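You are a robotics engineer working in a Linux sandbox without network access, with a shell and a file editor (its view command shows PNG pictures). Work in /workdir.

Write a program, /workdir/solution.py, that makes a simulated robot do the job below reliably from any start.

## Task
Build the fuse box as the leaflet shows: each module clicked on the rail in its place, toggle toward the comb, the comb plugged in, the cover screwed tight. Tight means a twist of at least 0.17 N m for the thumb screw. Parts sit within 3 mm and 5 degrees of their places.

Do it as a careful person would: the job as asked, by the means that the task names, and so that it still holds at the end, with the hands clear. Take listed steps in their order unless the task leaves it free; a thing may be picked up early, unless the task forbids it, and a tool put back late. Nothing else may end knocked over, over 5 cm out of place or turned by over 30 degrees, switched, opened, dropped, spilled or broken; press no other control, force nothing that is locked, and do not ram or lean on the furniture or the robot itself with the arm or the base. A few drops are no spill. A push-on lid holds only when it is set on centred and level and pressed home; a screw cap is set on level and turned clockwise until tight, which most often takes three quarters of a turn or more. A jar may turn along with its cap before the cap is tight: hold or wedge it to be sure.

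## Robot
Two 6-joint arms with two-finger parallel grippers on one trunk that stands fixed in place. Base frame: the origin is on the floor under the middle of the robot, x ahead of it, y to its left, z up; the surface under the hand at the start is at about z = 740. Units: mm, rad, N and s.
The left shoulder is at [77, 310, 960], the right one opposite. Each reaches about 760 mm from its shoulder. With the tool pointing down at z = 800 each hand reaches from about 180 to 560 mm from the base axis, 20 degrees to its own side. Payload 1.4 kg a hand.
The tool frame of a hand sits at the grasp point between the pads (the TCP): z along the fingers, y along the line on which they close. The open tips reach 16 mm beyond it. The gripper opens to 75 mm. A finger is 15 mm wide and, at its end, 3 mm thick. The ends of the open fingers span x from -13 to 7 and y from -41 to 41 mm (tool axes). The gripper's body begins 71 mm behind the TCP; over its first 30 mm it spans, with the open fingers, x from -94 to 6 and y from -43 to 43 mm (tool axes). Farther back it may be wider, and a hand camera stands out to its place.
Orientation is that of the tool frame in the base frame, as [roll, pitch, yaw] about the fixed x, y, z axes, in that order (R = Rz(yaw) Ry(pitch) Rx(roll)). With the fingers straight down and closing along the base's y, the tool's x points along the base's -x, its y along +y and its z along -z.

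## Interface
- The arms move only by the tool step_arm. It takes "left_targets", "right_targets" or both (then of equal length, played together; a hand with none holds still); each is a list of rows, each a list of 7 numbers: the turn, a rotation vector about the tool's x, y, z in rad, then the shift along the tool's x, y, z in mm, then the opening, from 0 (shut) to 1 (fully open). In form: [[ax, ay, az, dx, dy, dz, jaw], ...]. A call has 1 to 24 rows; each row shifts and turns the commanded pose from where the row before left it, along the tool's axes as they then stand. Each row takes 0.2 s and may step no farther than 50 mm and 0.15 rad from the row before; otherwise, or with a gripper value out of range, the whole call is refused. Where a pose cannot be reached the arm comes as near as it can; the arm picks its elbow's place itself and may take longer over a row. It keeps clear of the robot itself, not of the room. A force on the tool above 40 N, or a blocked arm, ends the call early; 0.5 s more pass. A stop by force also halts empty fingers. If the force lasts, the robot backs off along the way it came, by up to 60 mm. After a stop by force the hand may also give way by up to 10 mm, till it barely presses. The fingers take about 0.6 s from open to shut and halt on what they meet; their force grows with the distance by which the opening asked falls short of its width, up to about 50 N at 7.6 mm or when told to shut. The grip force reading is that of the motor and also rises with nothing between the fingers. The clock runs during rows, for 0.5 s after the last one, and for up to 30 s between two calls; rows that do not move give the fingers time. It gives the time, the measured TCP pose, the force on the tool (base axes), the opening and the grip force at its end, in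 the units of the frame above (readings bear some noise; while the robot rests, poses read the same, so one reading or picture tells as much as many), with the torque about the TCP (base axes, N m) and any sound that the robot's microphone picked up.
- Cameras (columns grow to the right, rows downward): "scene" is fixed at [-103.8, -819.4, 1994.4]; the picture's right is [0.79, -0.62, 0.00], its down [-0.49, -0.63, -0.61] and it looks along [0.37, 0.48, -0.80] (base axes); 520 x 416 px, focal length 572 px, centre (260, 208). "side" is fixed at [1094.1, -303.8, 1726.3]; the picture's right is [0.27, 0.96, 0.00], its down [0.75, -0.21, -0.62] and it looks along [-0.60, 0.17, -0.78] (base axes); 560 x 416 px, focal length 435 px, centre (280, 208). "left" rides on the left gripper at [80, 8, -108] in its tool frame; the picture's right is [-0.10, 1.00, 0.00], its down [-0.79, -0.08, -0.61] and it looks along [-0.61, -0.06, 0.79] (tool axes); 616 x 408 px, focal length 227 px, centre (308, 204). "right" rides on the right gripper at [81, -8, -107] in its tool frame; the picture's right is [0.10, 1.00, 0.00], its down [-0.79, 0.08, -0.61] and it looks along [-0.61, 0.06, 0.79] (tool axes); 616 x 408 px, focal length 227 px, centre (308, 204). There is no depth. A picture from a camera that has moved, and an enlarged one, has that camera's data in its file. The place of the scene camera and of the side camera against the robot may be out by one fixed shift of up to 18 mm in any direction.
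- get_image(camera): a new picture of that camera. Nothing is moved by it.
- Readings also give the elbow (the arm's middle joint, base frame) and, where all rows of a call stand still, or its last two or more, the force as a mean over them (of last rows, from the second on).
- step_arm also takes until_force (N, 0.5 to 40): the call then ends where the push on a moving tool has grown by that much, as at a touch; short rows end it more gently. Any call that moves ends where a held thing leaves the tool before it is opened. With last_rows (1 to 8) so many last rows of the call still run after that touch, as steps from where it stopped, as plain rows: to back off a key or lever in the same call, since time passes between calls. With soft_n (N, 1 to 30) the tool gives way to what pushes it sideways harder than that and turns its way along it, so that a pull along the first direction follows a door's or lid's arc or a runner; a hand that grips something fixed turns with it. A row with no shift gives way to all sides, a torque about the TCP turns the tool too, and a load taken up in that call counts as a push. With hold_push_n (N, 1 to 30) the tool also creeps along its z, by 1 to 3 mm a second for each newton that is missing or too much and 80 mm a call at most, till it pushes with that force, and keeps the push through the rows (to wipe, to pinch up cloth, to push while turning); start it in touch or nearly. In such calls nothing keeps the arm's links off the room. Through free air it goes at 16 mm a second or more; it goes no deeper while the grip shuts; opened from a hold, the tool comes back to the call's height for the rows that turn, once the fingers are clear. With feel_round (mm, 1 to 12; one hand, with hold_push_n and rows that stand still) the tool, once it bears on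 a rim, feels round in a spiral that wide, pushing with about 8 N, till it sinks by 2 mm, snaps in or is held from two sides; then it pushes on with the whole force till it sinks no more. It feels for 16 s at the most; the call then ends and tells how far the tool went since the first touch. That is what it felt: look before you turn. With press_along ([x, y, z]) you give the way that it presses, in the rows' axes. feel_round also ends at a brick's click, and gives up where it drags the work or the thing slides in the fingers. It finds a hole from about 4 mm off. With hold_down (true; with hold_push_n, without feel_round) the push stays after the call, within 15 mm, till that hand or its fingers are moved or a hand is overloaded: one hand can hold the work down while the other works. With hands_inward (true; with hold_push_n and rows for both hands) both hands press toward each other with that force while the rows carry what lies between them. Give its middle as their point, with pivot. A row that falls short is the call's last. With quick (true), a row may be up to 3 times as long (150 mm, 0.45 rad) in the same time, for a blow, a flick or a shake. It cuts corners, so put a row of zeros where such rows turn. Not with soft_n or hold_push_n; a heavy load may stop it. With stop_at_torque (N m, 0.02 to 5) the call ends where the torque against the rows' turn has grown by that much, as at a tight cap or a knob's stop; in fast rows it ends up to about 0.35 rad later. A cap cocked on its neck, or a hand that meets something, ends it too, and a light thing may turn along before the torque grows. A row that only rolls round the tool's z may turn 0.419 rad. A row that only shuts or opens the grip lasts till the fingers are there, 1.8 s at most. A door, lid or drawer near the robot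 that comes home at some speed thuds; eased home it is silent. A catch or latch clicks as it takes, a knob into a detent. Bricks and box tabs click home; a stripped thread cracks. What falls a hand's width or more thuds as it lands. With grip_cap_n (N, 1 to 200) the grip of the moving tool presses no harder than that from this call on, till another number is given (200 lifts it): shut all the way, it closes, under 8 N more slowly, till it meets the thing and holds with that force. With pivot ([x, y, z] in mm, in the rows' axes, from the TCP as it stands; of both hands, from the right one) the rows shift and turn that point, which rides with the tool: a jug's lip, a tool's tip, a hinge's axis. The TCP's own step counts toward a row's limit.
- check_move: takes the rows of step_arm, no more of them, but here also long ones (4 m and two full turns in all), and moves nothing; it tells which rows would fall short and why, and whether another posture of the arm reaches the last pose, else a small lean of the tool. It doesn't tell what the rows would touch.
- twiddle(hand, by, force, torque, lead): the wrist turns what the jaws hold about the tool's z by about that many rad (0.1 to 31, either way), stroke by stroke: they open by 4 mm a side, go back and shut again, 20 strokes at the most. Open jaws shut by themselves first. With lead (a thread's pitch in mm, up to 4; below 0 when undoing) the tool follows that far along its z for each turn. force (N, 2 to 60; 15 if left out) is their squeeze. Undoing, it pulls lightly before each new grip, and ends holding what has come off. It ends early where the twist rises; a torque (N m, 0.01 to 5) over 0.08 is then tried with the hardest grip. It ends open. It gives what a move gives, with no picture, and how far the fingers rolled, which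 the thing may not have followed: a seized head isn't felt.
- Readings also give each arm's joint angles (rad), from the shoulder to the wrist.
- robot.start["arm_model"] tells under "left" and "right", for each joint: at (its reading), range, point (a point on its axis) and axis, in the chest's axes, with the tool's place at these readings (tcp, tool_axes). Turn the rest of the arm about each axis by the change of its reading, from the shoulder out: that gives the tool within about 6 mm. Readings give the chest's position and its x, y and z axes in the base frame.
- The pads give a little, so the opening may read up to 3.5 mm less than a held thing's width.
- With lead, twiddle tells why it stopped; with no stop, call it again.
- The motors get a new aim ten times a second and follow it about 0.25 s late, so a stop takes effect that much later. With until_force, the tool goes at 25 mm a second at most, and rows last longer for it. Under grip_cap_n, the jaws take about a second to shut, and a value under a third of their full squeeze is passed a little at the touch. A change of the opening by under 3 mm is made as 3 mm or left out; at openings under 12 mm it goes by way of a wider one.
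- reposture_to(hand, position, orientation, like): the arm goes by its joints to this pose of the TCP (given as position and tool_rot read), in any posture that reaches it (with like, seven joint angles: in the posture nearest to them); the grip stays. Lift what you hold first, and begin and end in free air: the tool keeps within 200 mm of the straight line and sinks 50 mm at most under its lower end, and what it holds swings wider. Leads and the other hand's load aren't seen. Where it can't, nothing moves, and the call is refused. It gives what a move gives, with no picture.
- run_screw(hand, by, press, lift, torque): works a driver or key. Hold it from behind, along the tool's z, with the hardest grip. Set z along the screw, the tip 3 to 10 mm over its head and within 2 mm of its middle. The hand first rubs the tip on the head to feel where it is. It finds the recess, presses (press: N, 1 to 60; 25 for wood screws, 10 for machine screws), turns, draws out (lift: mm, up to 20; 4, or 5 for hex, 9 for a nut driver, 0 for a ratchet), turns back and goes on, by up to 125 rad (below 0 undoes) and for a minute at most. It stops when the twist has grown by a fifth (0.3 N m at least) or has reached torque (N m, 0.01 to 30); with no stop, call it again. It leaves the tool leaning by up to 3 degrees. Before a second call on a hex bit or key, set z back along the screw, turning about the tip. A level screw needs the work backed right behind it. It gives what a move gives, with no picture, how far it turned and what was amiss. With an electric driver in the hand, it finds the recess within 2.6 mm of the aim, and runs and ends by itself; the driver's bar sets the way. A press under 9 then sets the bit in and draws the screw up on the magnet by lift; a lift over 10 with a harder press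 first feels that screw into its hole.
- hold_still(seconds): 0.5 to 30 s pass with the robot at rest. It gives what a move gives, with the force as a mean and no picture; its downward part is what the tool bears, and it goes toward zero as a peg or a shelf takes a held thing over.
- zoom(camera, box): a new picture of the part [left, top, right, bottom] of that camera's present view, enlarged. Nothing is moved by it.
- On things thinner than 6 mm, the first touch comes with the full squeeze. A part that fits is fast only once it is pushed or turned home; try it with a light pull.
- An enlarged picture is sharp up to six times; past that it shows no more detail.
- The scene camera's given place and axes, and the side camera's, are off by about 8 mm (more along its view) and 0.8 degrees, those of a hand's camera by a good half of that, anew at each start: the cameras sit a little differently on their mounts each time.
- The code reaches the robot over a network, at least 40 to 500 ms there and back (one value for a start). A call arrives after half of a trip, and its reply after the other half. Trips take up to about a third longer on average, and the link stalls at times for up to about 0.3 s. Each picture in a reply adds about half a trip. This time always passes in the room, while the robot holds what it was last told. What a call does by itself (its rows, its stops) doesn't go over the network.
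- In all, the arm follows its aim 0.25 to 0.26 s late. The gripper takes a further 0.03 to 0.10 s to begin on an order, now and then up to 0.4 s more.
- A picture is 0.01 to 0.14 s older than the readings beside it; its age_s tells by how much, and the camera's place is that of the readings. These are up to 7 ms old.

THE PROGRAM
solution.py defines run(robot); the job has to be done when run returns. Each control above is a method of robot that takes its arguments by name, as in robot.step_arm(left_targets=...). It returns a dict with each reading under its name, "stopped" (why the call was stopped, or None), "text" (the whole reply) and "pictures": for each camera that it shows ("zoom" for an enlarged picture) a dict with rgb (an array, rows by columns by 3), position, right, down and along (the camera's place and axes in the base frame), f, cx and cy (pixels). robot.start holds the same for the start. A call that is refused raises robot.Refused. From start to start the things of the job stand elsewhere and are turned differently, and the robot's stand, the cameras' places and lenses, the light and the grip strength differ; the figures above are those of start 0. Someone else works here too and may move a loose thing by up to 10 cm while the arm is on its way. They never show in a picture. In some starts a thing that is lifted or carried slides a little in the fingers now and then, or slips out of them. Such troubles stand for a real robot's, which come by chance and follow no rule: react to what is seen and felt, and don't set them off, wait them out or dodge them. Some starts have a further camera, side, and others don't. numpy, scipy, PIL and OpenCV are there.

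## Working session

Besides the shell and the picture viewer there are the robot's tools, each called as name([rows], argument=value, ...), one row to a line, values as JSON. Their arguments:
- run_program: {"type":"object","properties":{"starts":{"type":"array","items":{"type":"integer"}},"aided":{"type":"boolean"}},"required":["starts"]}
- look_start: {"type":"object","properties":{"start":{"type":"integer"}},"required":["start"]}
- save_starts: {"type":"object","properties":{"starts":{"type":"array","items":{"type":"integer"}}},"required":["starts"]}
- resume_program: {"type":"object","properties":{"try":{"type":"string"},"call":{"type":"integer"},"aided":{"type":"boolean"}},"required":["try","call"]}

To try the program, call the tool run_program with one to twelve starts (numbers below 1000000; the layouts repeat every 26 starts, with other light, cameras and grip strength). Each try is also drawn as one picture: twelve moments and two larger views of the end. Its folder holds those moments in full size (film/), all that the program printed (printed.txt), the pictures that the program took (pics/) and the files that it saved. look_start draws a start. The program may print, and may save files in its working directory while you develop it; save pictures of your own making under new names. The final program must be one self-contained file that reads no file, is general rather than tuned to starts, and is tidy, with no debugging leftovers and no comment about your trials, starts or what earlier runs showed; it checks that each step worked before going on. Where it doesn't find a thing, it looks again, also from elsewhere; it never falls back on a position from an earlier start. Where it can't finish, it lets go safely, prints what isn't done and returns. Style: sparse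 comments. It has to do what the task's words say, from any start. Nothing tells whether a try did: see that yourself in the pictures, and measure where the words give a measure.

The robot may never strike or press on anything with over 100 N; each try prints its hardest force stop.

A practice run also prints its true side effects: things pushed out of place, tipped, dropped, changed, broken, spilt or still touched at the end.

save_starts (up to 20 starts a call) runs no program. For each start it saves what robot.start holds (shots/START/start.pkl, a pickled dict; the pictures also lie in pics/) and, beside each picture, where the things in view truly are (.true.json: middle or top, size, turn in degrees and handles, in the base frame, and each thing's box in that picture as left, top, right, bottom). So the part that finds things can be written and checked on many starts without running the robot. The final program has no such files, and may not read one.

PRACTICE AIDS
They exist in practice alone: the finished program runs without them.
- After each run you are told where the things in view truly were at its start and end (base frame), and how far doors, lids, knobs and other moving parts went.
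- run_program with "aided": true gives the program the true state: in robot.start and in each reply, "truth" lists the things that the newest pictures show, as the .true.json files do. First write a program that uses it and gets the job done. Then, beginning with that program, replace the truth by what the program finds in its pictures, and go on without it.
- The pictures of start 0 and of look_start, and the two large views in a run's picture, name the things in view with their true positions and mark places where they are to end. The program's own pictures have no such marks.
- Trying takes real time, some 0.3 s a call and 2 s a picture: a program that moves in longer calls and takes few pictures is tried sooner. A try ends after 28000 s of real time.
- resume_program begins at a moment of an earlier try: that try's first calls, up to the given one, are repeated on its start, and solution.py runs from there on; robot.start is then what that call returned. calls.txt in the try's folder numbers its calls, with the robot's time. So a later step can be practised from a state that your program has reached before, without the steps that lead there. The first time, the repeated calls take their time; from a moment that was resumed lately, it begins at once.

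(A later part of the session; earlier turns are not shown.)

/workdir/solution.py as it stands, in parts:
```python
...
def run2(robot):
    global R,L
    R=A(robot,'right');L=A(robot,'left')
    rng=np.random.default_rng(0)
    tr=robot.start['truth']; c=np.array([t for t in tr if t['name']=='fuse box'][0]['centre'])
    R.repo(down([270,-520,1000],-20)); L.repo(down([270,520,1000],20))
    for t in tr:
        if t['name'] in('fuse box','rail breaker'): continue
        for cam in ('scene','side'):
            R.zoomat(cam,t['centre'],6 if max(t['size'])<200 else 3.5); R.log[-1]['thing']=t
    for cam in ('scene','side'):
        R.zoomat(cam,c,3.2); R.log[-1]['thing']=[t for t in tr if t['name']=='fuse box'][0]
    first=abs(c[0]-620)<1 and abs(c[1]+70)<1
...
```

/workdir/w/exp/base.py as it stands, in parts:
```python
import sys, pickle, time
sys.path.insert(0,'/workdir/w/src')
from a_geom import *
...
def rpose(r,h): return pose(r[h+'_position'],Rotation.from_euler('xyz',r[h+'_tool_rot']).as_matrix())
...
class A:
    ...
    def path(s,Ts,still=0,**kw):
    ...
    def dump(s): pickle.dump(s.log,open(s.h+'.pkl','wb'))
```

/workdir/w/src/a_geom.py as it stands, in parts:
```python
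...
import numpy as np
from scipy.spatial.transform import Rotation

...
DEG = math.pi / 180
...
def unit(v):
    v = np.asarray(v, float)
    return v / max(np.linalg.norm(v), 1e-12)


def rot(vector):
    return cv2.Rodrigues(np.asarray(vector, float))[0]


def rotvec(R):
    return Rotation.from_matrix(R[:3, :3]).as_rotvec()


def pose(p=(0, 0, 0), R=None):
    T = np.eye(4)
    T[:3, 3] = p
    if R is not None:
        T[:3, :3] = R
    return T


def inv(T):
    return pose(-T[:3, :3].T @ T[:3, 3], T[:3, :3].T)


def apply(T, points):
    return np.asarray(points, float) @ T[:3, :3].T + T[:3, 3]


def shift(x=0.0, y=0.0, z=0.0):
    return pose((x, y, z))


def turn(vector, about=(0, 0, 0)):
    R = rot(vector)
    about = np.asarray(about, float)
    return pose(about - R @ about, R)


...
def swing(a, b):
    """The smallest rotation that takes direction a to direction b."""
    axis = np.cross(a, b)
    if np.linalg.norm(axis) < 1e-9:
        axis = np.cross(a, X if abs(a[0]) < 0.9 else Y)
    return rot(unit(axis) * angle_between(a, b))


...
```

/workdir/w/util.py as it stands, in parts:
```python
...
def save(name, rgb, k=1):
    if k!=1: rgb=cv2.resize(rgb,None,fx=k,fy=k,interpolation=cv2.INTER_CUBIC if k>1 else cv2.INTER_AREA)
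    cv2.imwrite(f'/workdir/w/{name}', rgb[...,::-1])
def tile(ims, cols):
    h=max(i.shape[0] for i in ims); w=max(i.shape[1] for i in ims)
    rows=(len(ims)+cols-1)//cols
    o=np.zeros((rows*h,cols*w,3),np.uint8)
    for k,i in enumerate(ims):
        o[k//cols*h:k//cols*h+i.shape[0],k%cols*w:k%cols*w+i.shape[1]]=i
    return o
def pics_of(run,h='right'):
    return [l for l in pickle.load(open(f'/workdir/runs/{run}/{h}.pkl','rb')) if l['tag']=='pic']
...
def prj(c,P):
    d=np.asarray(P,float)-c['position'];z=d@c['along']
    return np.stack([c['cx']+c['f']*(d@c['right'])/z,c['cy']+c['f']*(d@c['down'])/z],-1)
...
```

View /workdir/w/b.png

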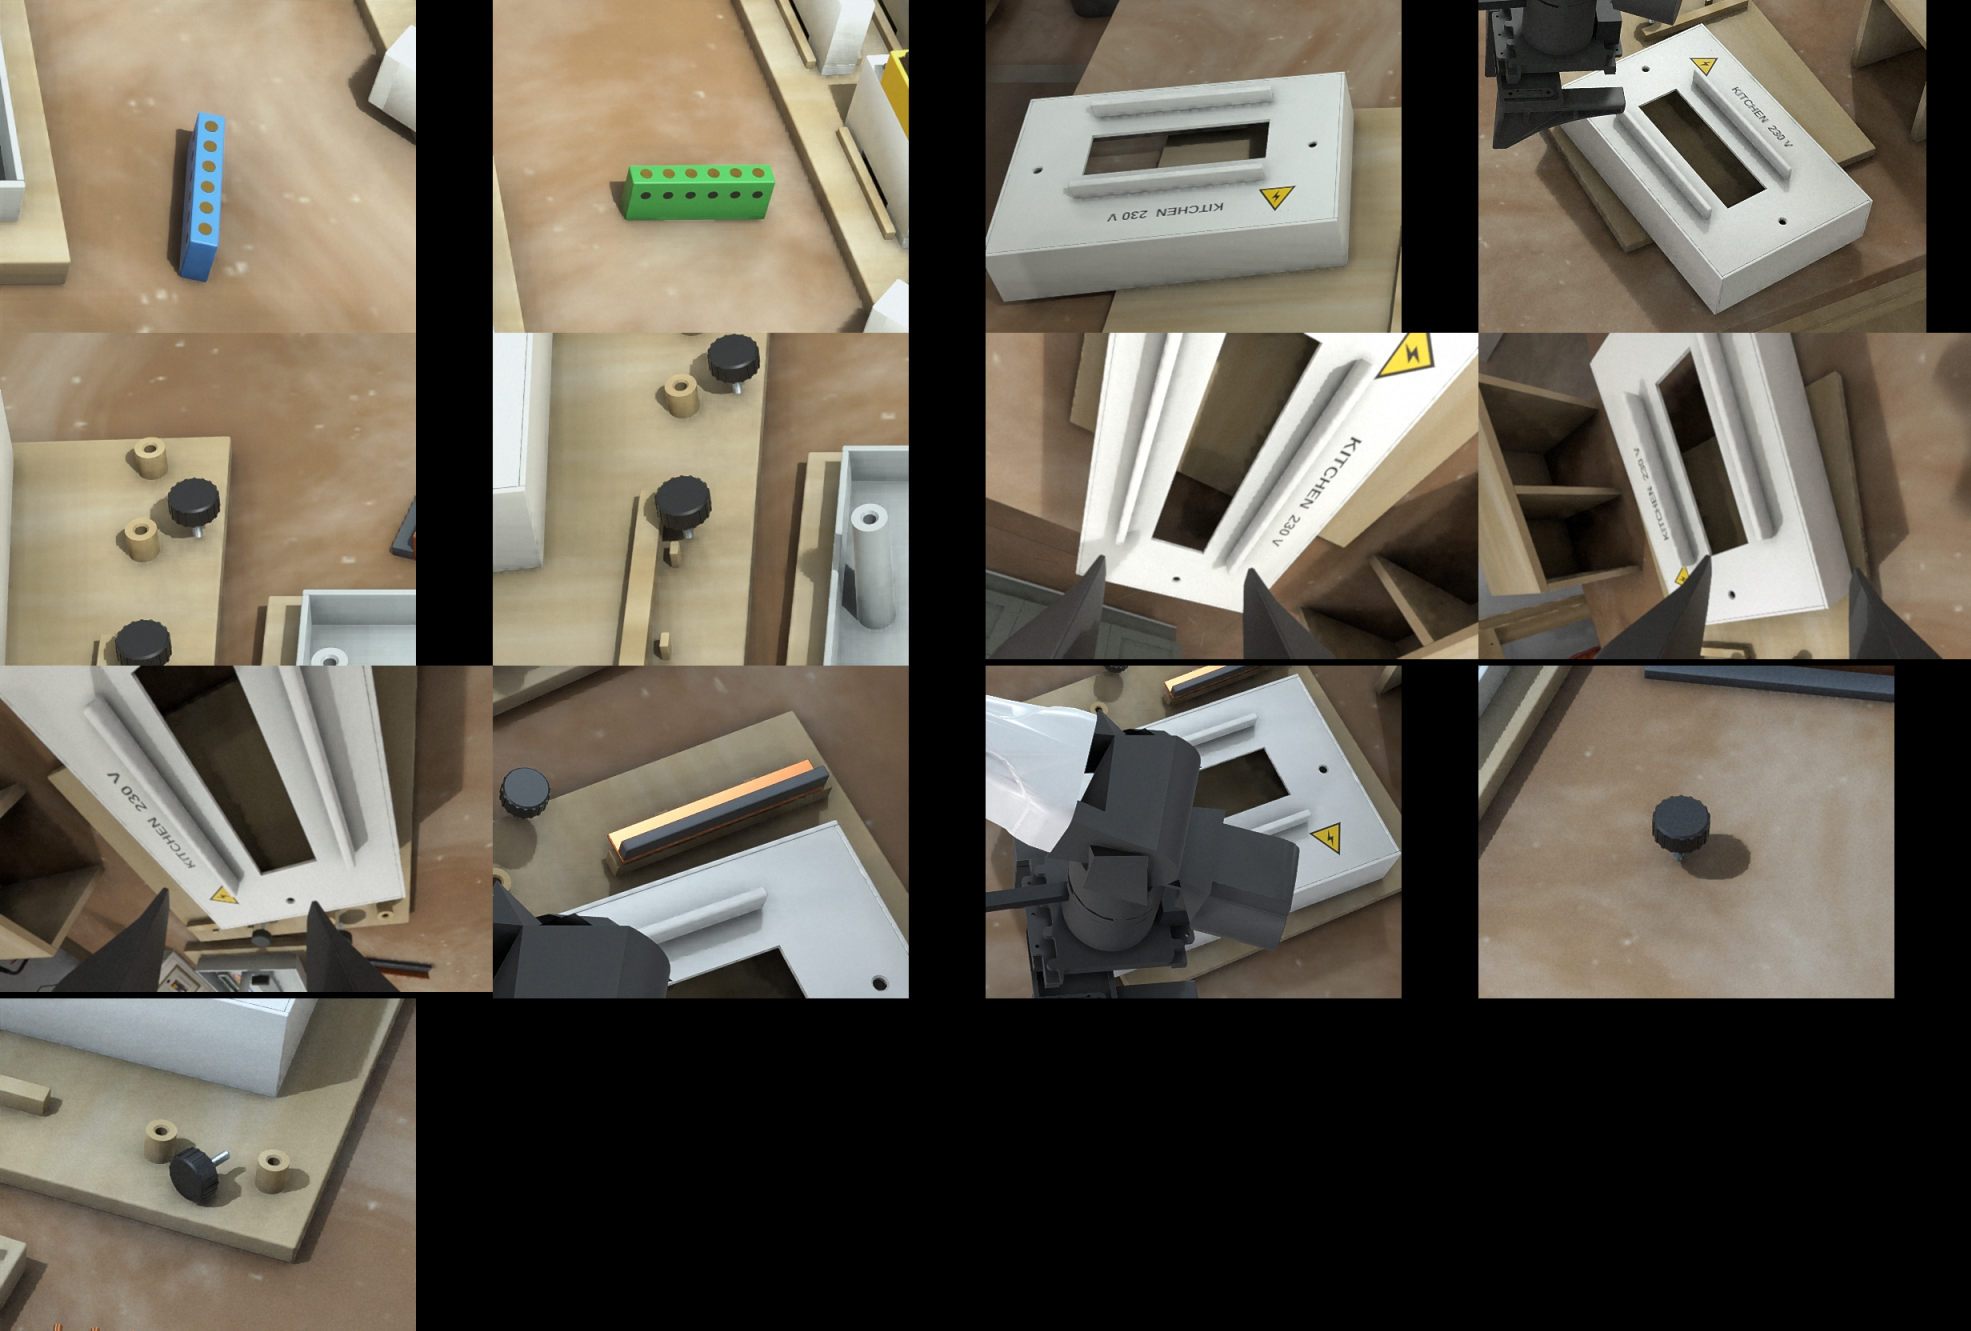

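```bash
cd /workdir/w; sed -i 's/^from scipy.spatial.transform import Rotation/from scipy.spatial import ConvexHull\nfrom scipy.spatial.transform import Rotation/' src/a_geom.py; cat > src/b_shape.py <<'E'
from a_geom import *

# ---------------------------------------------------------------- solid models

# Paint: chroma (red-green, yellow-blue), the share of it left in glare, and the range of brightness.
PAINTS = {
    "white": (0.0, 0.0, 0.0, 45, 999),
    "black": (0.0, 0.0, 0.0, 0, 125),
    "steel": (0.0, 0.0, 0.0, 0, 999),
    "wood": (0.10, 0.27, 0.5, 25, 999),
    "blue": (-0.23, -0.52, 0.3, 30, 999),
    "green": (-0.56, 0.27, 0.3, 30, 999),
    "red": (0.72, 0.36, 0.5, 40, 999),
    "orange": (0.40, 0.53, 0.65, 40, 999),
    "yellow": (0.13, 0.68, 0.5, 40, 999),
    "copper": (0.46, 0.46, 0.6, 25, 999),
    "any": (0.0, 0.0, 0.0, 0, 999),
}
PAINT = {name: k for k, name in enumerate(PAINTS)}
PAINT_TABLE = np.array(list(PAINTS.values()), np.float32)
ANY = PAINT["any"]


def chroma(rgb):
    r, g, b = rgb[..., 0], rgb[..., 1], rgb[..., 2]
    top = np.maximum(np.maximum(r, g), b)
    return (r - g) / (top + 20), ((r + g) / 2 - b) / (top + 20), top


def likeness(rgb, paint):
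    """How well colours agree with paints, from 0 to 1."""
    u, v, top = chroma(rgb)
    pu, pv, least, low, high = np.moveaxis(PAINT_TABLE[paint], -1, 0)
    share = np.clip((u * pu + v * pv) / (pu * pu + pv * pv + 1e-6), least, 1.25)
    off = ((u - share * pu) ** 2 + (v - share * pv) ** 2) / 0.11 ** 2
    off = off + (np.maximum(np.maximum(low - top, top - high), 0) / 30) ** 2
    return np.where(paint == ANY, 1.0, 1 / (1 + off * off))


class Solid:
    """A convex piece. Flat marks are seen but not bumped into; plain pieces show no edges."""

    def __init__(self, corners, paint, flat=False, plain=False):
        self.corners = np.array(corners, float)
        self.paint, self.flat, self.plain = PAINT[paint], flat, plain
        hull = ConvexHull(self.corners)
        faces = hull.equations
        self.planes = faces[np.sort(np.unique(np.round(faces, 4) + 0.0, axis=0, return_index=True)[1])]
        self.edges = []
        for i, others in enumerate(hull.neighbors):
            for k, j in enumerate(others):
                if i < j and faces[i, :3] @ faces[j, :3] < 0.99999 and not plain:
                    a, b = self.corners[np.delete(hull.simplices[i], k)]
                    self.edges.append((a, b, faces[i, :3], faces[j, :3]))


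def block(x, y, z, paint, **kind):
    x, y, z = (np.array([-v, v]) if np.isscalar(v) else v for v in (x, y, z))
    return Solid(list(itertools.product(x, y, z)), paint, **kind)


def drum(a, b, radius, paint, **kind):
    a, b = np.array(a, float), np.array(b, float)
    sides = 12 if radius < 6 else 20
    t = np.arange(sides) * 2 * math.pi / sides
    ring = np.column_stack([np.cos(t), np.sin(t), 0 * t]) * radius * 3 / (2 + math.cos(math.pi / sides))
    ring = ring @ swing(Z, unit(b - a)).T
    return Solid(np.vstack([a + ring, b + ring]), paint, **kind)


def spot(p, normal, radius, paint):
    return drum(np.array(p) - 0.6 * normal, np.array(p) + 0.04 * normal, radius, paint, flat=True)


def label(x, y, z, paint):
    return block(x, y, (z - 0.6, z + 0.04), paint, flat=True)


def frame(x, y, inner_x, inner_y, z, paint):
    return [block(x, (y[0], inner_y[0]), z, paint), block(x, (inner_y[1], y[1]), z, paint),
            block((x[0], inner_x[0]), inner_y, z, paint), block((inner_x[1], x[1]), inner_y, z, paint)]


def span(middle, width):
    return middle - width / 2, middle + width / 2


class Shape:
    """A union of convex solids."""

    def __init__(self, solids):
        self.solids = solids
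        self.planes = np.vstack([s.planes for s in solids])
        counts = [len(s.planes) for s in solids]
        self.first = np.cumsum([0] + counts[:-1])
        self.owner = np.repeat(np.arange(len(solids)), counts)
        self.paints = np.array([s.paint for s in solids])
        self.edges = np.array([e for s in solids for e in s.edges]).reshape(-1, 4, 3)
        self.corners = np.vstack([s.corners for s in solids if not s.flat])
        self.low, self.high = self.corners.min(axis=0), self.corners.max(axis=0)
        self.middle = (self.low + self.high) / 2
        self.radius = float(np.linalg.norm(self.corners - self.middle, axis=1).max())
        self.bulk = Shape([s for s in solids if not s.flat]) if any(s.flat for s in solids) else self
        self._skin = None

    def cast(self, eye, rays, swell=0.0, faces=False):
        """Inverse depth of the first hit of each ray (0 for none), with its paint and normal if asked."""
        away = swell - self.planes[:, 3] - self.planes[:, :3] @ eye
        away[np.abs(away) < 1e-3] = 1e-3
        w = (self.planes[:, :3] / away[:, None]).astype(np.float32) @ rays.T.astype(np.float32)
        back = (away > 0)[:, None]
        entries = np.where(back, np.float32(1e6), w)
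        near = np.minimum.reduceat(entries, self.first, axis=0)
        far = np.maximum.reduceat(np.where(back, w, np.float32(0)), self.first, axis=0)
        near = np.where(near > np.maximum(far, 0), near, 0)
        solid = near.argmax(axis=0)
        depth = near[solid, np.arange(len(rays))]
        if not faces:
            return depth
        plane = ((entries == depth) & (self.owner[:, None] == solid)).argmax(axis=0)
        return depth, np.where(depth > 0, self.paints[solid], -1), self.planes[plane, :3]

    def distance(self, points):
        """A lower bound of the signed distance of points from the shape."""
        bulk = self.bulk
        d = bulk.planes[:, :3].astype(np.float32) @ points.T.astype(np.float32) + bulk.planes[:, 3:].astype(np.float32)
        return np.maximum.reduceat(d, bulk.first, axis=0).min(axis=0)

    @property
    def skin(self):
        """Points along all edges."""
        if self._skin is None:
            step = max(5.0, self.radius / 14)
            points = np.vstack([np.linspace(a, b, int(np.linalg.norm(b - a) / step) + 2) for a, b, _, _ in self.bulk.edges])
            self._skin = points[np.unique(np.round(points / 2.5), axis=0, return_index=True)[1]]
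        return self._skin
E
cat > src/d_fit.py <<'E'
from b_shape import *

# ---------------------------------------------------------------- pictures and model fitting

class Guess:
    """A pose under estimation, with its prior. Without a spread it is held fixed."""

    def __init__(self, T, mm=None, deg=None, about=(0, 0, 0)):
        self.T, self.prior, self.about = T.copy(), T.copy(), np.array(about, float)
        self.weight = None
        if mm is not None:
            spread = np.concatenate([np.broadcast_to(mm, 3), np.broadcast_to(deg, 3) * DEG])
            self.weight = np.diag(1 / spread ** 2)

    def centre(self):
        return apply(self.T, self.about)

    def offset(self):
        return np.concatenate([self.centre() - apply(self.prior, self.about), rotvec(self.T[:3, :3] @ self.prior[:3, :3].T)])

    def nudge(self, d):
        self.T = shift(*d[:3]) @ turn(d[3:], self.centre()) @ self.T


def camera_pose(picture):
    R = np.column_stack([picture["right"], picture["down"], picture["along"]]).astype(float)
    u, _, vt = np.linalg.svd(R)
    return pose(picture["position"], u @ vt)


class View:
    """A picture with the estimate of the pose that it was taken from."""

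    def __init__(self, picture, eye, gains=1.0):
        self.f, self.c = float(picture["f"]), np.array([picture["cx"], picture["cy"]]) - 0.5
        self.rgb, self.gains = np.asarray(picture["rgb"]), np.float32(gains)
        self.size = np.array(self.rgb.shape[1::-1])
        self.eye = eye
        self.riders = []
        self._levels = []

    def level(self, k):
        if not self._levels:
            raw = self.rgb.astype(np.float32)
            glare = np.clip((raw.min(axis=2, keepdims=True) - 215) / 30, 0, 1)
            self._levels.append(cv2.GaussianBlur(raw * (self.gains + glare * (1 - self.gains)), (0, 0), 0.6))
        while len(self._levels) <= k:
            self._levels.append(cv2.pyrDown(self._levels[-1]))
        return self._levels[k]

    def sample(self, uv, k=0):
        flat = (uv / 2 ** k).reshape(len(uv), -1, 2).astype(np.float32)
        out = cv2.remap(self.level(k), flat, None, cv2.INTER_LINEAR, borderMode=cv2.BORDER_REPLICATE)
        return out.reshape(*uv.shape[:-1], 3)

    def pixels(self, local):
        return local[..., :2] / np.maximum(local[..., 2:], 1e-3) * self.f + self.c

    def project(self, points):
        return self.pixels(apply(inv(self.eye.T), points))

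    def rays(self, uv):
        uv = np.asarray(uv, float)
        return np.concatenate([(uv - self.c) / self.f, np.ones((*uv.shape[:-1], 1))], axis=-1)

    def on_level(self, uv, height):
        d = self.rays(uv) @ self.eye.T[:3, :3].T
        return self.eye.T[:3, 3] + d * (height - self.eye.T[2, 3]) / np.minimum(d[..., 2:], -1e-3)

    def scale(self, point):
        """Pixels per mm at a point."""
        return self.f / max(apply(inv(self.eye.T), point)[2], 40.0)

    def inside(self, uv, border=3):
        return np.all((uv > border) & (uv < self.size - 1 - border), axis=-1)

    def hidden(self, local, others):
        """Which points (camera frame) lie behind other shapes."""
        out = np.zeros(len(local), bool)
        if not len(local):
            return out
        C = inv(self.eye.T)
        directions = local / np.linalg.norm(local, axis=1, keepdims=True)
        for shape, T, swell in self.riders + [(s, C @ T, w) for s, T, w in others]:
            middle = apply(T, shape.middle)
            reach, radius = np.linalg.norm(middle), shape.radius + 2 * swell
            near = ~out
            if reach > radius:
                near &= directions @ middle > math.sqrt(reach ** 2 - radius ** 2)
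            if near.any():
                back = inv(T)
                out[near] = shape.bulk.cast(back[:3, 3], local[near] @ back[:3, :3].T, swell) > 1
        return out


class Outline:
    """The points of a shape's edges that a view should show, with the paints on both sides."""

    def __init__(self, view, shape, T, others=(), k=0, most=260):
        M = inv(view.eye.T) @ T
        back = inv(M)
        eye = back[:3, 3]
        a, b, n1, n2 = np.moveaxis(shape.edges, 1, 0)
        front1, front2 = np.sum((eye - a) * n1, axis=1) > 0, np.sum((eye - a) * n2, axis=1) > 0
        smooth = np.sum(n1 * n2, axis=1) > 0.8
        index = np.flatnonzero(np.where(smooth, front1 ^ front2, front1 | front2))
        a, b = a[index], b[index]
        depth = np.maximum(apply(M, (a + b) / 2)[:, 2], 90)
        length = np.linalg.norm((b - a) @ M[:2, :3].T, axis=1) * view.f / depth
        ends = np.cumsum(length)
        at = np.arange(0.5, ends[-1], max(3.0 * 2 ** k, ends[-1] / (2.2 * most)))
        which = np.searchsorted(ends, at)
        share = 1 - (ends[which] - at) / length[which]
        points = a[which] + share[:, None] * (b - a)[which]
        local = apply(M, points)
        keep = np.flatnonzero((local[:, 2] > 30) & view.inside(view.pixels(local)))
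        self.wanted = 0
        if len(keep):
            keep = keep[shape.cast(eye, points[keep] - eye) < 1 + 0.35 / local[keep, 2]]
            self.wanted = len(keep)
            keep = keep[~view.hidden(local[keep], others)]
        self.count = 0
        if not len(keep):
            return
        uv = view.pixels(local[keep])
        along = view.pixels(local[keep] + 1e-3 * (b - a)[which[keep]] @ M[:3, :3].T) - uv
        normal = along[:, ::-1] * [1, -1] / (np.linalg.norm(along, axis=1, keepdims=True) + 1e-12)
        side = 2.0 * 2 ** k * normal
        _, paint, faces = shape.cast(eye, view.rays(np.vstack([uv - side, uv + side])) @ back[:3, :3].T, faces=True)
        paint, faces = paint.reshape(2, -1), faces.reshape(2, -1, 3)
        same = paint[0] == paint[1]
        good = ~same | ((np.sum(faces[0] * faces[1], axis=1) < 0.75) & (paint[0] >= 0))
        self.shown = len(keep) / self.wanted
        keep = keep[good]
        self.count = len(keep)
        self.points, self.uv, self.normal, self.paint = points[keep], uv[good], normal[good], paint[:, good]
        self.edge, self.share = index[which[keep]], share[keep]
        lit = (faces[1] - faces[0])[good] @ T[2, :3]
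        self.lighter = np.where(same[good] & (np.abs(lit) > 0.6), np.sign(lit), 0)
        black = (self.paint == PAINT["black"]).astype(int)
        self.lighter = np.where(same[good], self.lighter, black[0] - black[1])

    def measure(self, view, k, reach):
        """Edges found along each normal: their offsets in pixels and how well each fits."""
        step = 2 ** k
        s = np.arange(-reach - 2, reach + 3) * step
        line = self.uv[:, None] + s[None, :, None] * self.normal[:, None]
        along = 1.3 * step * (self.normal[:, ::-1] * [1, -1])[:, None]
        before, on, after = view.sample(line - along, k), view.sample(line, k), view.sample(line + along, k)
        colour = (before + on + after) / 3
        rise = colour[:, 2:] - colour[:, :-2]
        noise = 5 + 0.045 * colour[:, 1:-1].mean(axis=2)
        across = np.sqrt(np.mean(rise ** 2, axis=2) + 2 * np.var(rise, axis=2))
        lengthwise = np.sqrt(np.mean((after - before)[:, 2:-2] ** 2, axis=2))
        left, mid, right = across[:, :-2], across[:, 1:-1], across[:, 2:]
        self.offsets = s[2:-2] + step * np.clip(0.5 * (left - right) / np.minimum(left - 2 * mid + right, -1e-3), -0.5, 0.5)
        fit = ((mid >= left) & (mid > right)) * mid ** 2 / (mid ** 2 + noise[:, 1:-1] ** 2 + 2 * lengthwise ** 2)
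        fit *= np.where(rise[:, 1:-1].sum(axis=2) * self.lighter[:, None] < 0, 0.35, 1.0)
        sides = colour[:, :-4], colour[:, 4:]
        for own, other in ((0, 1), (1, 0)):
            paint = np.where(self.paint[own] < 0, ANY, self.paint[own])[:, None]
            fit *= 0.2 + 0.8 * likeness(sides[own], paint)
            tinted = (self.paint[other] != self.paint[own])[:, None] & (PAINT_TABLE[paint, 2] > 0)
            fit *= np.where(tinted, 1 - 0.5 * likeness(sides[other], paint), 1.0)
        self.fits = fit * view.inside(line[:, 2:-2], 1)

    def score(self, width=1.2):
        return float(np.max(self.fits * np.exp(-0.5 * (self.offsets / width) ** 2), axis=1).mean())


def edge_slopes(view, outline, world):
    """Change of each edge offset (pixels) with a shift of its point in the base frame."""
    local = apply(inv(view.eye.T), world)
    n = outline.normal
    slope = np.column_stack([n, -np.sum(n * local[:, :2], axis=1) / local[:, 2]]) * view.f / local[:, 2:]
    return slope @ view.eye.T[:3, :3].T


def fit(sights, mm, least=0.0):
    """Adjusts the poses of shapes and cameras so that model edges meet picture edges.

    sights: (view, shape, guess, shapes in the way); mm: how far off the edges may be at first."""
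    free = list({id(g): g for view, _, guess, _ in sights for g in (guess, view.eye) if g.weight is not None}.values())
    column = {id(g): slice(6 * i, 6 * i + 6) for i, g in enumerate(free)}
    scales = [view.scale(apply(guess.T, shape.middle)) for view, shape, guess, _ in sights]
    information = np.zeros((6 * len(free),) * 2)
    while True:
        last = mm * max(scales) < 3.5 or mm <= least
        terms = []
        for (view, shape, guess, others), scale in zip(sights, scales):
            pixels = max(mm * scale, 2.0)
            k = int(np.clip(math.ceil(math.log2(pixels / 9)), 0, 2))
            outline = Outline(view, shape, guess.T, others, k)
            if outline.count < 4:
                continue
            outline.measure(view, k, min(14, math.ceil(pixels / 2 ** k) + 1))
            world = apply(guess.T, outline.points)
            slope = edge_slopes(view, outline, world)
            J = np.zeros((outline.count, 6 * len(free)))
            for g, sign in ((guess, 1), (view.eye, -1)):
                if g.weight is not None:
                    J[:, column[id(g)]] = sign * np.hstack([slope, np.cross(world - g.centre(), slope)])
            terms.append((outline, J, pixels, 2 ** k))
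        prior, pull = np.zeros_like(information), np.zeros(6 * len(free))
        for g in free:
            prior[column[id(g)], column[id(g)]] = g.weight
            pull[column[id(g)]] = -g.weight @ g.offset()
        d = np.zeros(6 * len(free))
        for share in (0.6, 0.6, 0.45, 0.45, 0.33, 0.33, 0.25, 0.25):
            information, target = prior.copy(), pull.copy()
            for outline, J, pixels, step in terms:
                width = max(share * pixels, 0.6 * step)
                w = outline.fits * np.exp(-0.5 * ((outline.offsets - (J @ d)[:, None]) / width) ** 2)
                total = w.sum(axis=1) + 1e-9
                weight = total / (total + 0.2) / (2 * width + 0.3) ** 2
                information += J.T @ (J * weight[:, None])
                target += J.T @ (weight * (w * outline.offsets).sum(axis=1) / total)
            d = np.linalg.solve(information, target)
        for g in free:
            g.nudge(d[column[id(g)]])
        if last:
            break
        mm *= 0.45
    if free:
        covariance = np.linalg.inv(information)
        for g in free:
            g.covariance = covariance[column[id(g)], column[id(g)]]


def agreement(view, shape, T, others=()):
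    """How well a view shows a shape at a pose (0 to 1), and on how many edge points that rests."""
    outline = Outline(view, shape, T, others)
    if outline.count < 6:
        return 0.0, 0
    outline.measure(view, 0, 3)
    return outline.score(max(1.1, 0.35 * view.scale(apply(T, shape.middle)))), outline.count
E
cat > exp/viz.py <<'E'
import sys; sys.path.insert(0,'/workdir/w/src'); sys.path.insert(0,'/workdir/w')
from base import *
from util import *
from d_fit import *
def draw(view,items,k=1,crop=None,thin=False):
    im=cv2.resize(view.rgb,None,fx=k,fy=k,interpolation=cv2.INTER_CUBIC); allp=[]
    for shape,T,others in items:
        o=Outline(view,shape,T,others,most=500)
        if not o.count: continue
        o.measure(view,0,3); s=np.max(o.fits*np.exp(-.5*(o.offsets/1.2)**2),1); allp.append(o.uv)
        for p,q in zip((o.uv+.5)*k-.5,s): cv2.circle(im,(int(p[0]*16),int(p[1]*16)),12,(0,255,0) if q>.3 else (255,0,255),-1,cv2.LINE_AA,4)
    if crop and allp:
        p=np.vstack(allp)*k; a=np.maximum(p.min(0)-crop,0).astype(int); b=(p.max(0)+crop).astype(int); im=im[a[1]:b[1],a[0]:b[0]]
    return im
def fitsize(im,w,h):
    k=min(w/im.shape[1],h/im.shape[0]); return cv2.resize(im,None,fx=k,fy=k,interpolation=cv2.INTER_AREA if k<1 else cv2.INTER_CUBIC)
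def dimfit(build,P,free,obs,mm=2.5,iters=4,prior=2.0):
    """obs: list of (view, guess, others[,build]); jointly fits dims and poses"""
    for it in range(iters):
        sh={}
        def shp(b,k=None):
            if (b,k) not in sh: sh[b,k]=b(P if k is None else {**P,k:P[k]+0.01})
            return sh[b,k]
        H=np.eye(len(free))/prior**2; g=np.zeros(len(free)); sc=[]
        for ob in obs:
            v,G,oth=ob[:3]; b=ob[3] if len(ob)>3 else build; S=shp(b)
            fit([(v,S,G,oth)],1.5)
            o=Outline(v,S,G.T,oth,most=700)
            if o.count<10: continue
            px=max(2,mm*v.scale(apply(G.T,S.middle))); o.measure(v,0,int(px)+1); sc.append(o.score())
            W=apply(G.T,o.points); sl=edge_slopes(v,o,W)
            Jp=np.hstack([sl,np.cross(W-G.centre(),sl)]); Jd=np.zeros((o.count,len(free)))
            for i,k in enumerate(free):
                S2=shp(b,k); c1=np.vstack([s.corners for s in S.solids]); c2=np.vstack([s.corners for s in S2.solids])
                if 'idx' not in S.__dict__:
                    off=np.cumsum([0]+[len(s.corners) for s in S.solids])
                    S.idx=np.array([[off[n]+np.abs(s.corners-e[j]).sum(1).argmin() for j in (0,1)] for n,s in enumerate(S.solids) for e in s.edges])
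                dc=(c2-c1)/0.01; ii=S.idx[o.edge]; dp=dc[ii[:,0]]*(1-o.share[:,None])+dc[ii[:,1]]*o.share[:,None]
                Jd[:,i]=np.sum(sl*(dp@G.T[:3,:3].T),1)
            w=o.fits*np.exp(-.5*(o.offsets/(0.6*px))**2); j=w.argmax(1); r=o.offsets[np.arange(o.count),j]; w=w.max(1); w=w/(w+.2)/4
            A=Jp.T@(Jp*w[:,None])+G.weight; B=Jp.T@(Jd*w[:,None]); Ai=np.linalg.inv(A)
            H+=Jd.T@(Jd*w[:,None])-B.T@Ai@B; g+=Jd.T@(w*r)-B.T@Ai@(Jp.T@(w*r))
        d=np.linalg.solve(H,g)
        for k,x in zip(free,d): P[k]+=x*1.2
        mm=max(mm*0.8,0.6)
    sd=np.sqrt(np.diag(np.linalg.inv(H)))
    print('score',np.round(np.mean(sc),3),' '.join(f'{k}={P[k]:.2f}({s:.2f})' for k,s in zip(free,sd)))
    return P
E
cat >> src/d_fit.py <<'E'


class Finder:
    """Slides shapes over a picture, to find poses that are too far off for fitting."""

    BINS = 8

    def __init__(self, view, k):
        self.view, self.k, self.image = view, k, view.level(k)
        gx, gy = cv2.Sobel(self.image, -1, 1, 0, scale=0.25), cv2.Sobel(self.image, -1, 0, 1, scale=0.25)
        xx, yy, xy = (gx * gx).mean(axis=2), (gy * gy).mean(axis=2), (gx * gy).mean(axis=2)
        power = xx + yy + (8 + 0.06 * self.image.mean(axis=2)) ** 2
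        self.edges = []
        for a in np.arange(self.BINS) * math.pi / self.BINS:
            c, s = math.cos(a), math.sin(a)
            response = ((c * c * xx + s * s * yy + 2 * c * s * xy) / power) ** 3
            self.edges.append(cv2.GaussianBlur(response.astype(np.float32), (0, 0), 0.9))
        self.paints = {}

    def paint_map(self, paint):
        if paint not in self.paints:
            self.paints[paint] = likeness(self.image, np.array(paint)).astype(np.float32)
        return self.paints[paint]

    @staticmethod
    def gather(image, uv, reach, blank):
        """Sum of an image over points, for every shift within reach."""
        low, high = uv.min(axis=0) - reach, uv.max(axis=0) + reach + 1
        M = np.float32([[1, 0, -low[0]], [0, 1, -low[1]]])
        part = cv2.warpAffine(image, M, tuple(int(v) for v in high - low), flags=cv2.INTER_NEAREST, borderValue=blank)
        windows = np.lib.stride_tricks.sliding_window_view(part, (2 * reach + 1,) * 2)
        at = uv - low - reach
        return windows[at[:, 1], at[:, 0]].sum(axis=0)

    def slide(self, shape, T, mm, others=()):
        """The best score and the shift in pixels that gives it."""
        view, step = self.view, 2 ** self.k
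        outline = Outline(view, shape, T, others, self.k, most=130)
        if outline.count < 8:
            return 0.0, np.zeros(2)
        reach = int(min(60, mm * view.scale(apply(T, shape.middle)) / step + 1))
        uv = outline.uv / step
        bins = np.round(np.arctan2(outline.normal[:, 1], outline.normal[:, 0]) / math.pi * self.BINS).astype(int) % self.BINS
        cells = np.round(uv).astype(int)
        edges = sum(self.gather(self.edges[b], cells[bins == b], reach, 0.15) for b in np.unique(bins)) / outline.count
        paints = outline.paint.ravel()
        sides = np.round(np.vstack([uv - 2 * outline.normal, uv + 2 * outline.normal])).astype(int)
        opposite = outline.paint[::-1].ravel()
        colour, total = 0.0, 1e-9
        for paint in np.unique(paints[(paints >= 0) & (paints != ANY)]):
            own, beside = paints == paint, (opposite == paint) & (paints < 0)
            weight = math.sqrt(own.sum())
            agree = self.gather(self.paint_map(paint), sides[own], reach, 0.3) / own.sum()
            if beside.any():
                agree = agree - 0.5 * self.gather(self.paint_map(paint), sides[beside], reach, 0.3) / own.sum()
            colour, total = colour + weight * agree, total + weight
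        score = edges * (0.25 + np.maximum(colour / total, 0))
        row, col = np.unravel_index(score.argmax(), score.shape)
        return float(score[row, col]), (np.array([col, row]) - reach) * float(step)


def slid(view, shape, T, pixels):
    """The pose moved on its level so that its picture shifts by so many pixels."""
    middle = apply(T, shape.middle)
    return shift(*(view.on_level(view.project(middle) + pixels, middle[2]) - middle)) @ T
E
cat > exp/m_box.py <<'E'
from viz import *
P=dict(bt=14,bx=150,by=105,by0=0,wx=131,wy=86,wt=3,wz=40,fz=18,px=111.5,py=0,pr=8,pz=89,hr=3,rx=86,ry=-12,rw=35,rz=25.5,pitch=18.35,sx=73.5,st=8,sw=30,sz=40,ly=38,lw=17,lh=16,kx=47,ky=58,kw=78,kh=19,kiw=72,kih=13,kz=27)
def box(P):
    g=type('o',(),P)
    s=[block(g.bx,span(g.by0,2*g.by),(0,g.bt),'wood'),block(g.wx-g.wt,g.wy-g.wt,(g.bt,g.fz),'white',plain=True)]
    s+=frame(span(0,2*g.wx),span(0,2*g.wy),span(0,2*(g.wx-g.wt)),span(0,2*(g.wy-g.wt)),(g.bt,g.wz),'white')
    s.append(block(g.rx,span(g.ry,g.rw),(g.fz,g.rz),'steel'))
    for e,c in ((-1,'blue'),(1,'green')):
        s+=[drum((e*g.px,g.py,g.fz),(e*g.px,g.py,g.pz),g.pr,'white'),spot((e*g.px,g.py,g.pz),Z,g.hr,'black')]
        s.append(block(span(e*(g.sx+g.st/2),g.st),span(g.ry,g.sw),(g.rz,g.sz),'black'))
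        s+=frame(span(e*g.kx,g.kw),span(g.ky,g.kh),span(e*g.kx,g.kiw),span(g.ky,g.kih),(g.fz,g.kz),'white')
        s.append(Solid(list(itertools.product(span(e*g.kx,g.kiw),span(g.ky,g.kih),(g.fz-.5,g.fz+.1))),'any',flat=True,plain=True))
    for i,c in enumerate(['orange','blue','blue','yellow','yellow','red']):
        s.append(label(span((i-1.5)*g.pitch,g.lw),span(g.ly,g.lh),g.fz,c))
    return Shape(s)
def locate(v,S,T,mm,k=1):
    F=Finder(v,k); best=max(((*F.slide(S,turn(Z*a*DEG,T[:3,3])@T,mm),a) for a in (-4,-2,0,2,4)),key=lambda x:x[0])
    return slid(v,S,turn(Z*best[2]*DEG,T[:3,3])@T,best[1])
if __name__=='__main__':
    S=box(P); obs=[]
    for run,c in (('005_start2',(620,-70,-90)),('005_start21',(620,-70,-90)),('007_start2',(620,-70,-90)),('007_start7',(608,-66,-92)),('006_start25',(670,-70,-90))):
        L=pics_of(run)
        L=[L[i] for i in (0,5)]+L[10:] if run[2]=='5' else [l for l in L if l.get('thing',{}).get('name')=='fuse box']
        for l in L:
            v=View(l['pic'],Guess(camera_pose(l['pic']))); T=pose([c[0],c[1],740],rot(Z*c[2]*DEG))
            if l['cam']=='right': v.riders=[(Shape([block((-94,8),span(e*50,26),(-90,16),'black')]),inv(v.eye.T)@rpose(l['r'],'right'),3) for e in(-1,1)]+[(Shape([block((-94,8),50,(-190,-60),'black')]),inv(v.eye.T)@rpose(l['r'],'right'),3)]
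            t=time.time(); G=Guess(locate(v,S,T,45),30,4); fit([(v,S,G,[])],7); sc=agreement(v,S,G.T)
            obs.append((v,G,[],sc[0]))
    print(time.time()-t,np.round([o[3] for o in obs],2))
    good=[o[:3] for o in obs if o[3]>np.median([o[3] for o in obs])]
    free=[k for k in P if k not in('bx','by','by0')]
    dimfit(box,P,free,good,mm=3.5,iters=8); S=box(P)
    pickle.dump((P,[(o[0].rgb,o[0].f,o[0].c,o[0].eye.T,o[1].T) for o in obs]),open('boxfit.pkl','wb'))
    save('a.png',tile([fitsize(draw(v,[(S,G.T,[])],3,20),900,620) for v,G,_ in good[:1]+good[-3:]],2))
E
cd exp; time python3 m_box.py
```

```text
0.08691525459289551 [0.54 0.39 0.51 0.28 0.55 0.4  0.4  0.25 0.58 0.23 0.53 0.27 0.38 0.35 0.27 0.23 0.34 0.28 0.29 0.33 0.31 0.29 0.15 0.52 0.18 0.5  0.3  0.38 0.27 0.46 0.42 0.52 0.33
 0.2  0.39 0.31 0.52 0.53 0.54 0.55 0.52 0.5  0.53 0.51 0.54 0.49 0.52 0.47 0.52 0.48 0.51 0.34 0.46 0.44 0.29 0.31 0.53 0.51 0.46 0.44 0.5  0.5  0.36 0.52 0.48 0.49
 0.34 0.5  0.5  0.48 0.53 0.49 0.45 0.51 0.5  0.52 0.51 0.3  0.42 0.38 0.5  0.43 0.27 0.19 0.2  0.26 0.27 0.51 0.33 0.33 0.3 ]
score 0.596 bt=17.02(0.16) wx=130.37(0.07) wy=84.85(0.05) wt=3.68(0.06) wz=42.97(0.17) fz=20.43(0.18) px=110.33(0.08) py=-0.11(0.11) pr=8.16(0.05) pz=88.73(0.24) hr=2.83(0.18) rx=84.97(0.13) ry=-12.91(0.06) rw=35.49(0.10) rz=29.43(0.19) pitch=18.07(0.05) sx=72.66(0.09) st=7.50(0.13) sw=29.08(0.26) sz=42.87(0.26) ly=39.75(0.11) lw=17.89(0.22) lh=17.37(0.20) kx=46.04(0.10) ky=57.83(0.07) kw=77.59(0.31) kh=19.27(0.15) kiw=70.57(0.27) kih=12.13(0.13) kz=28.87(0.18)
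real	0m19.911s
user	0m30.480s
sys	0m1.005s
```

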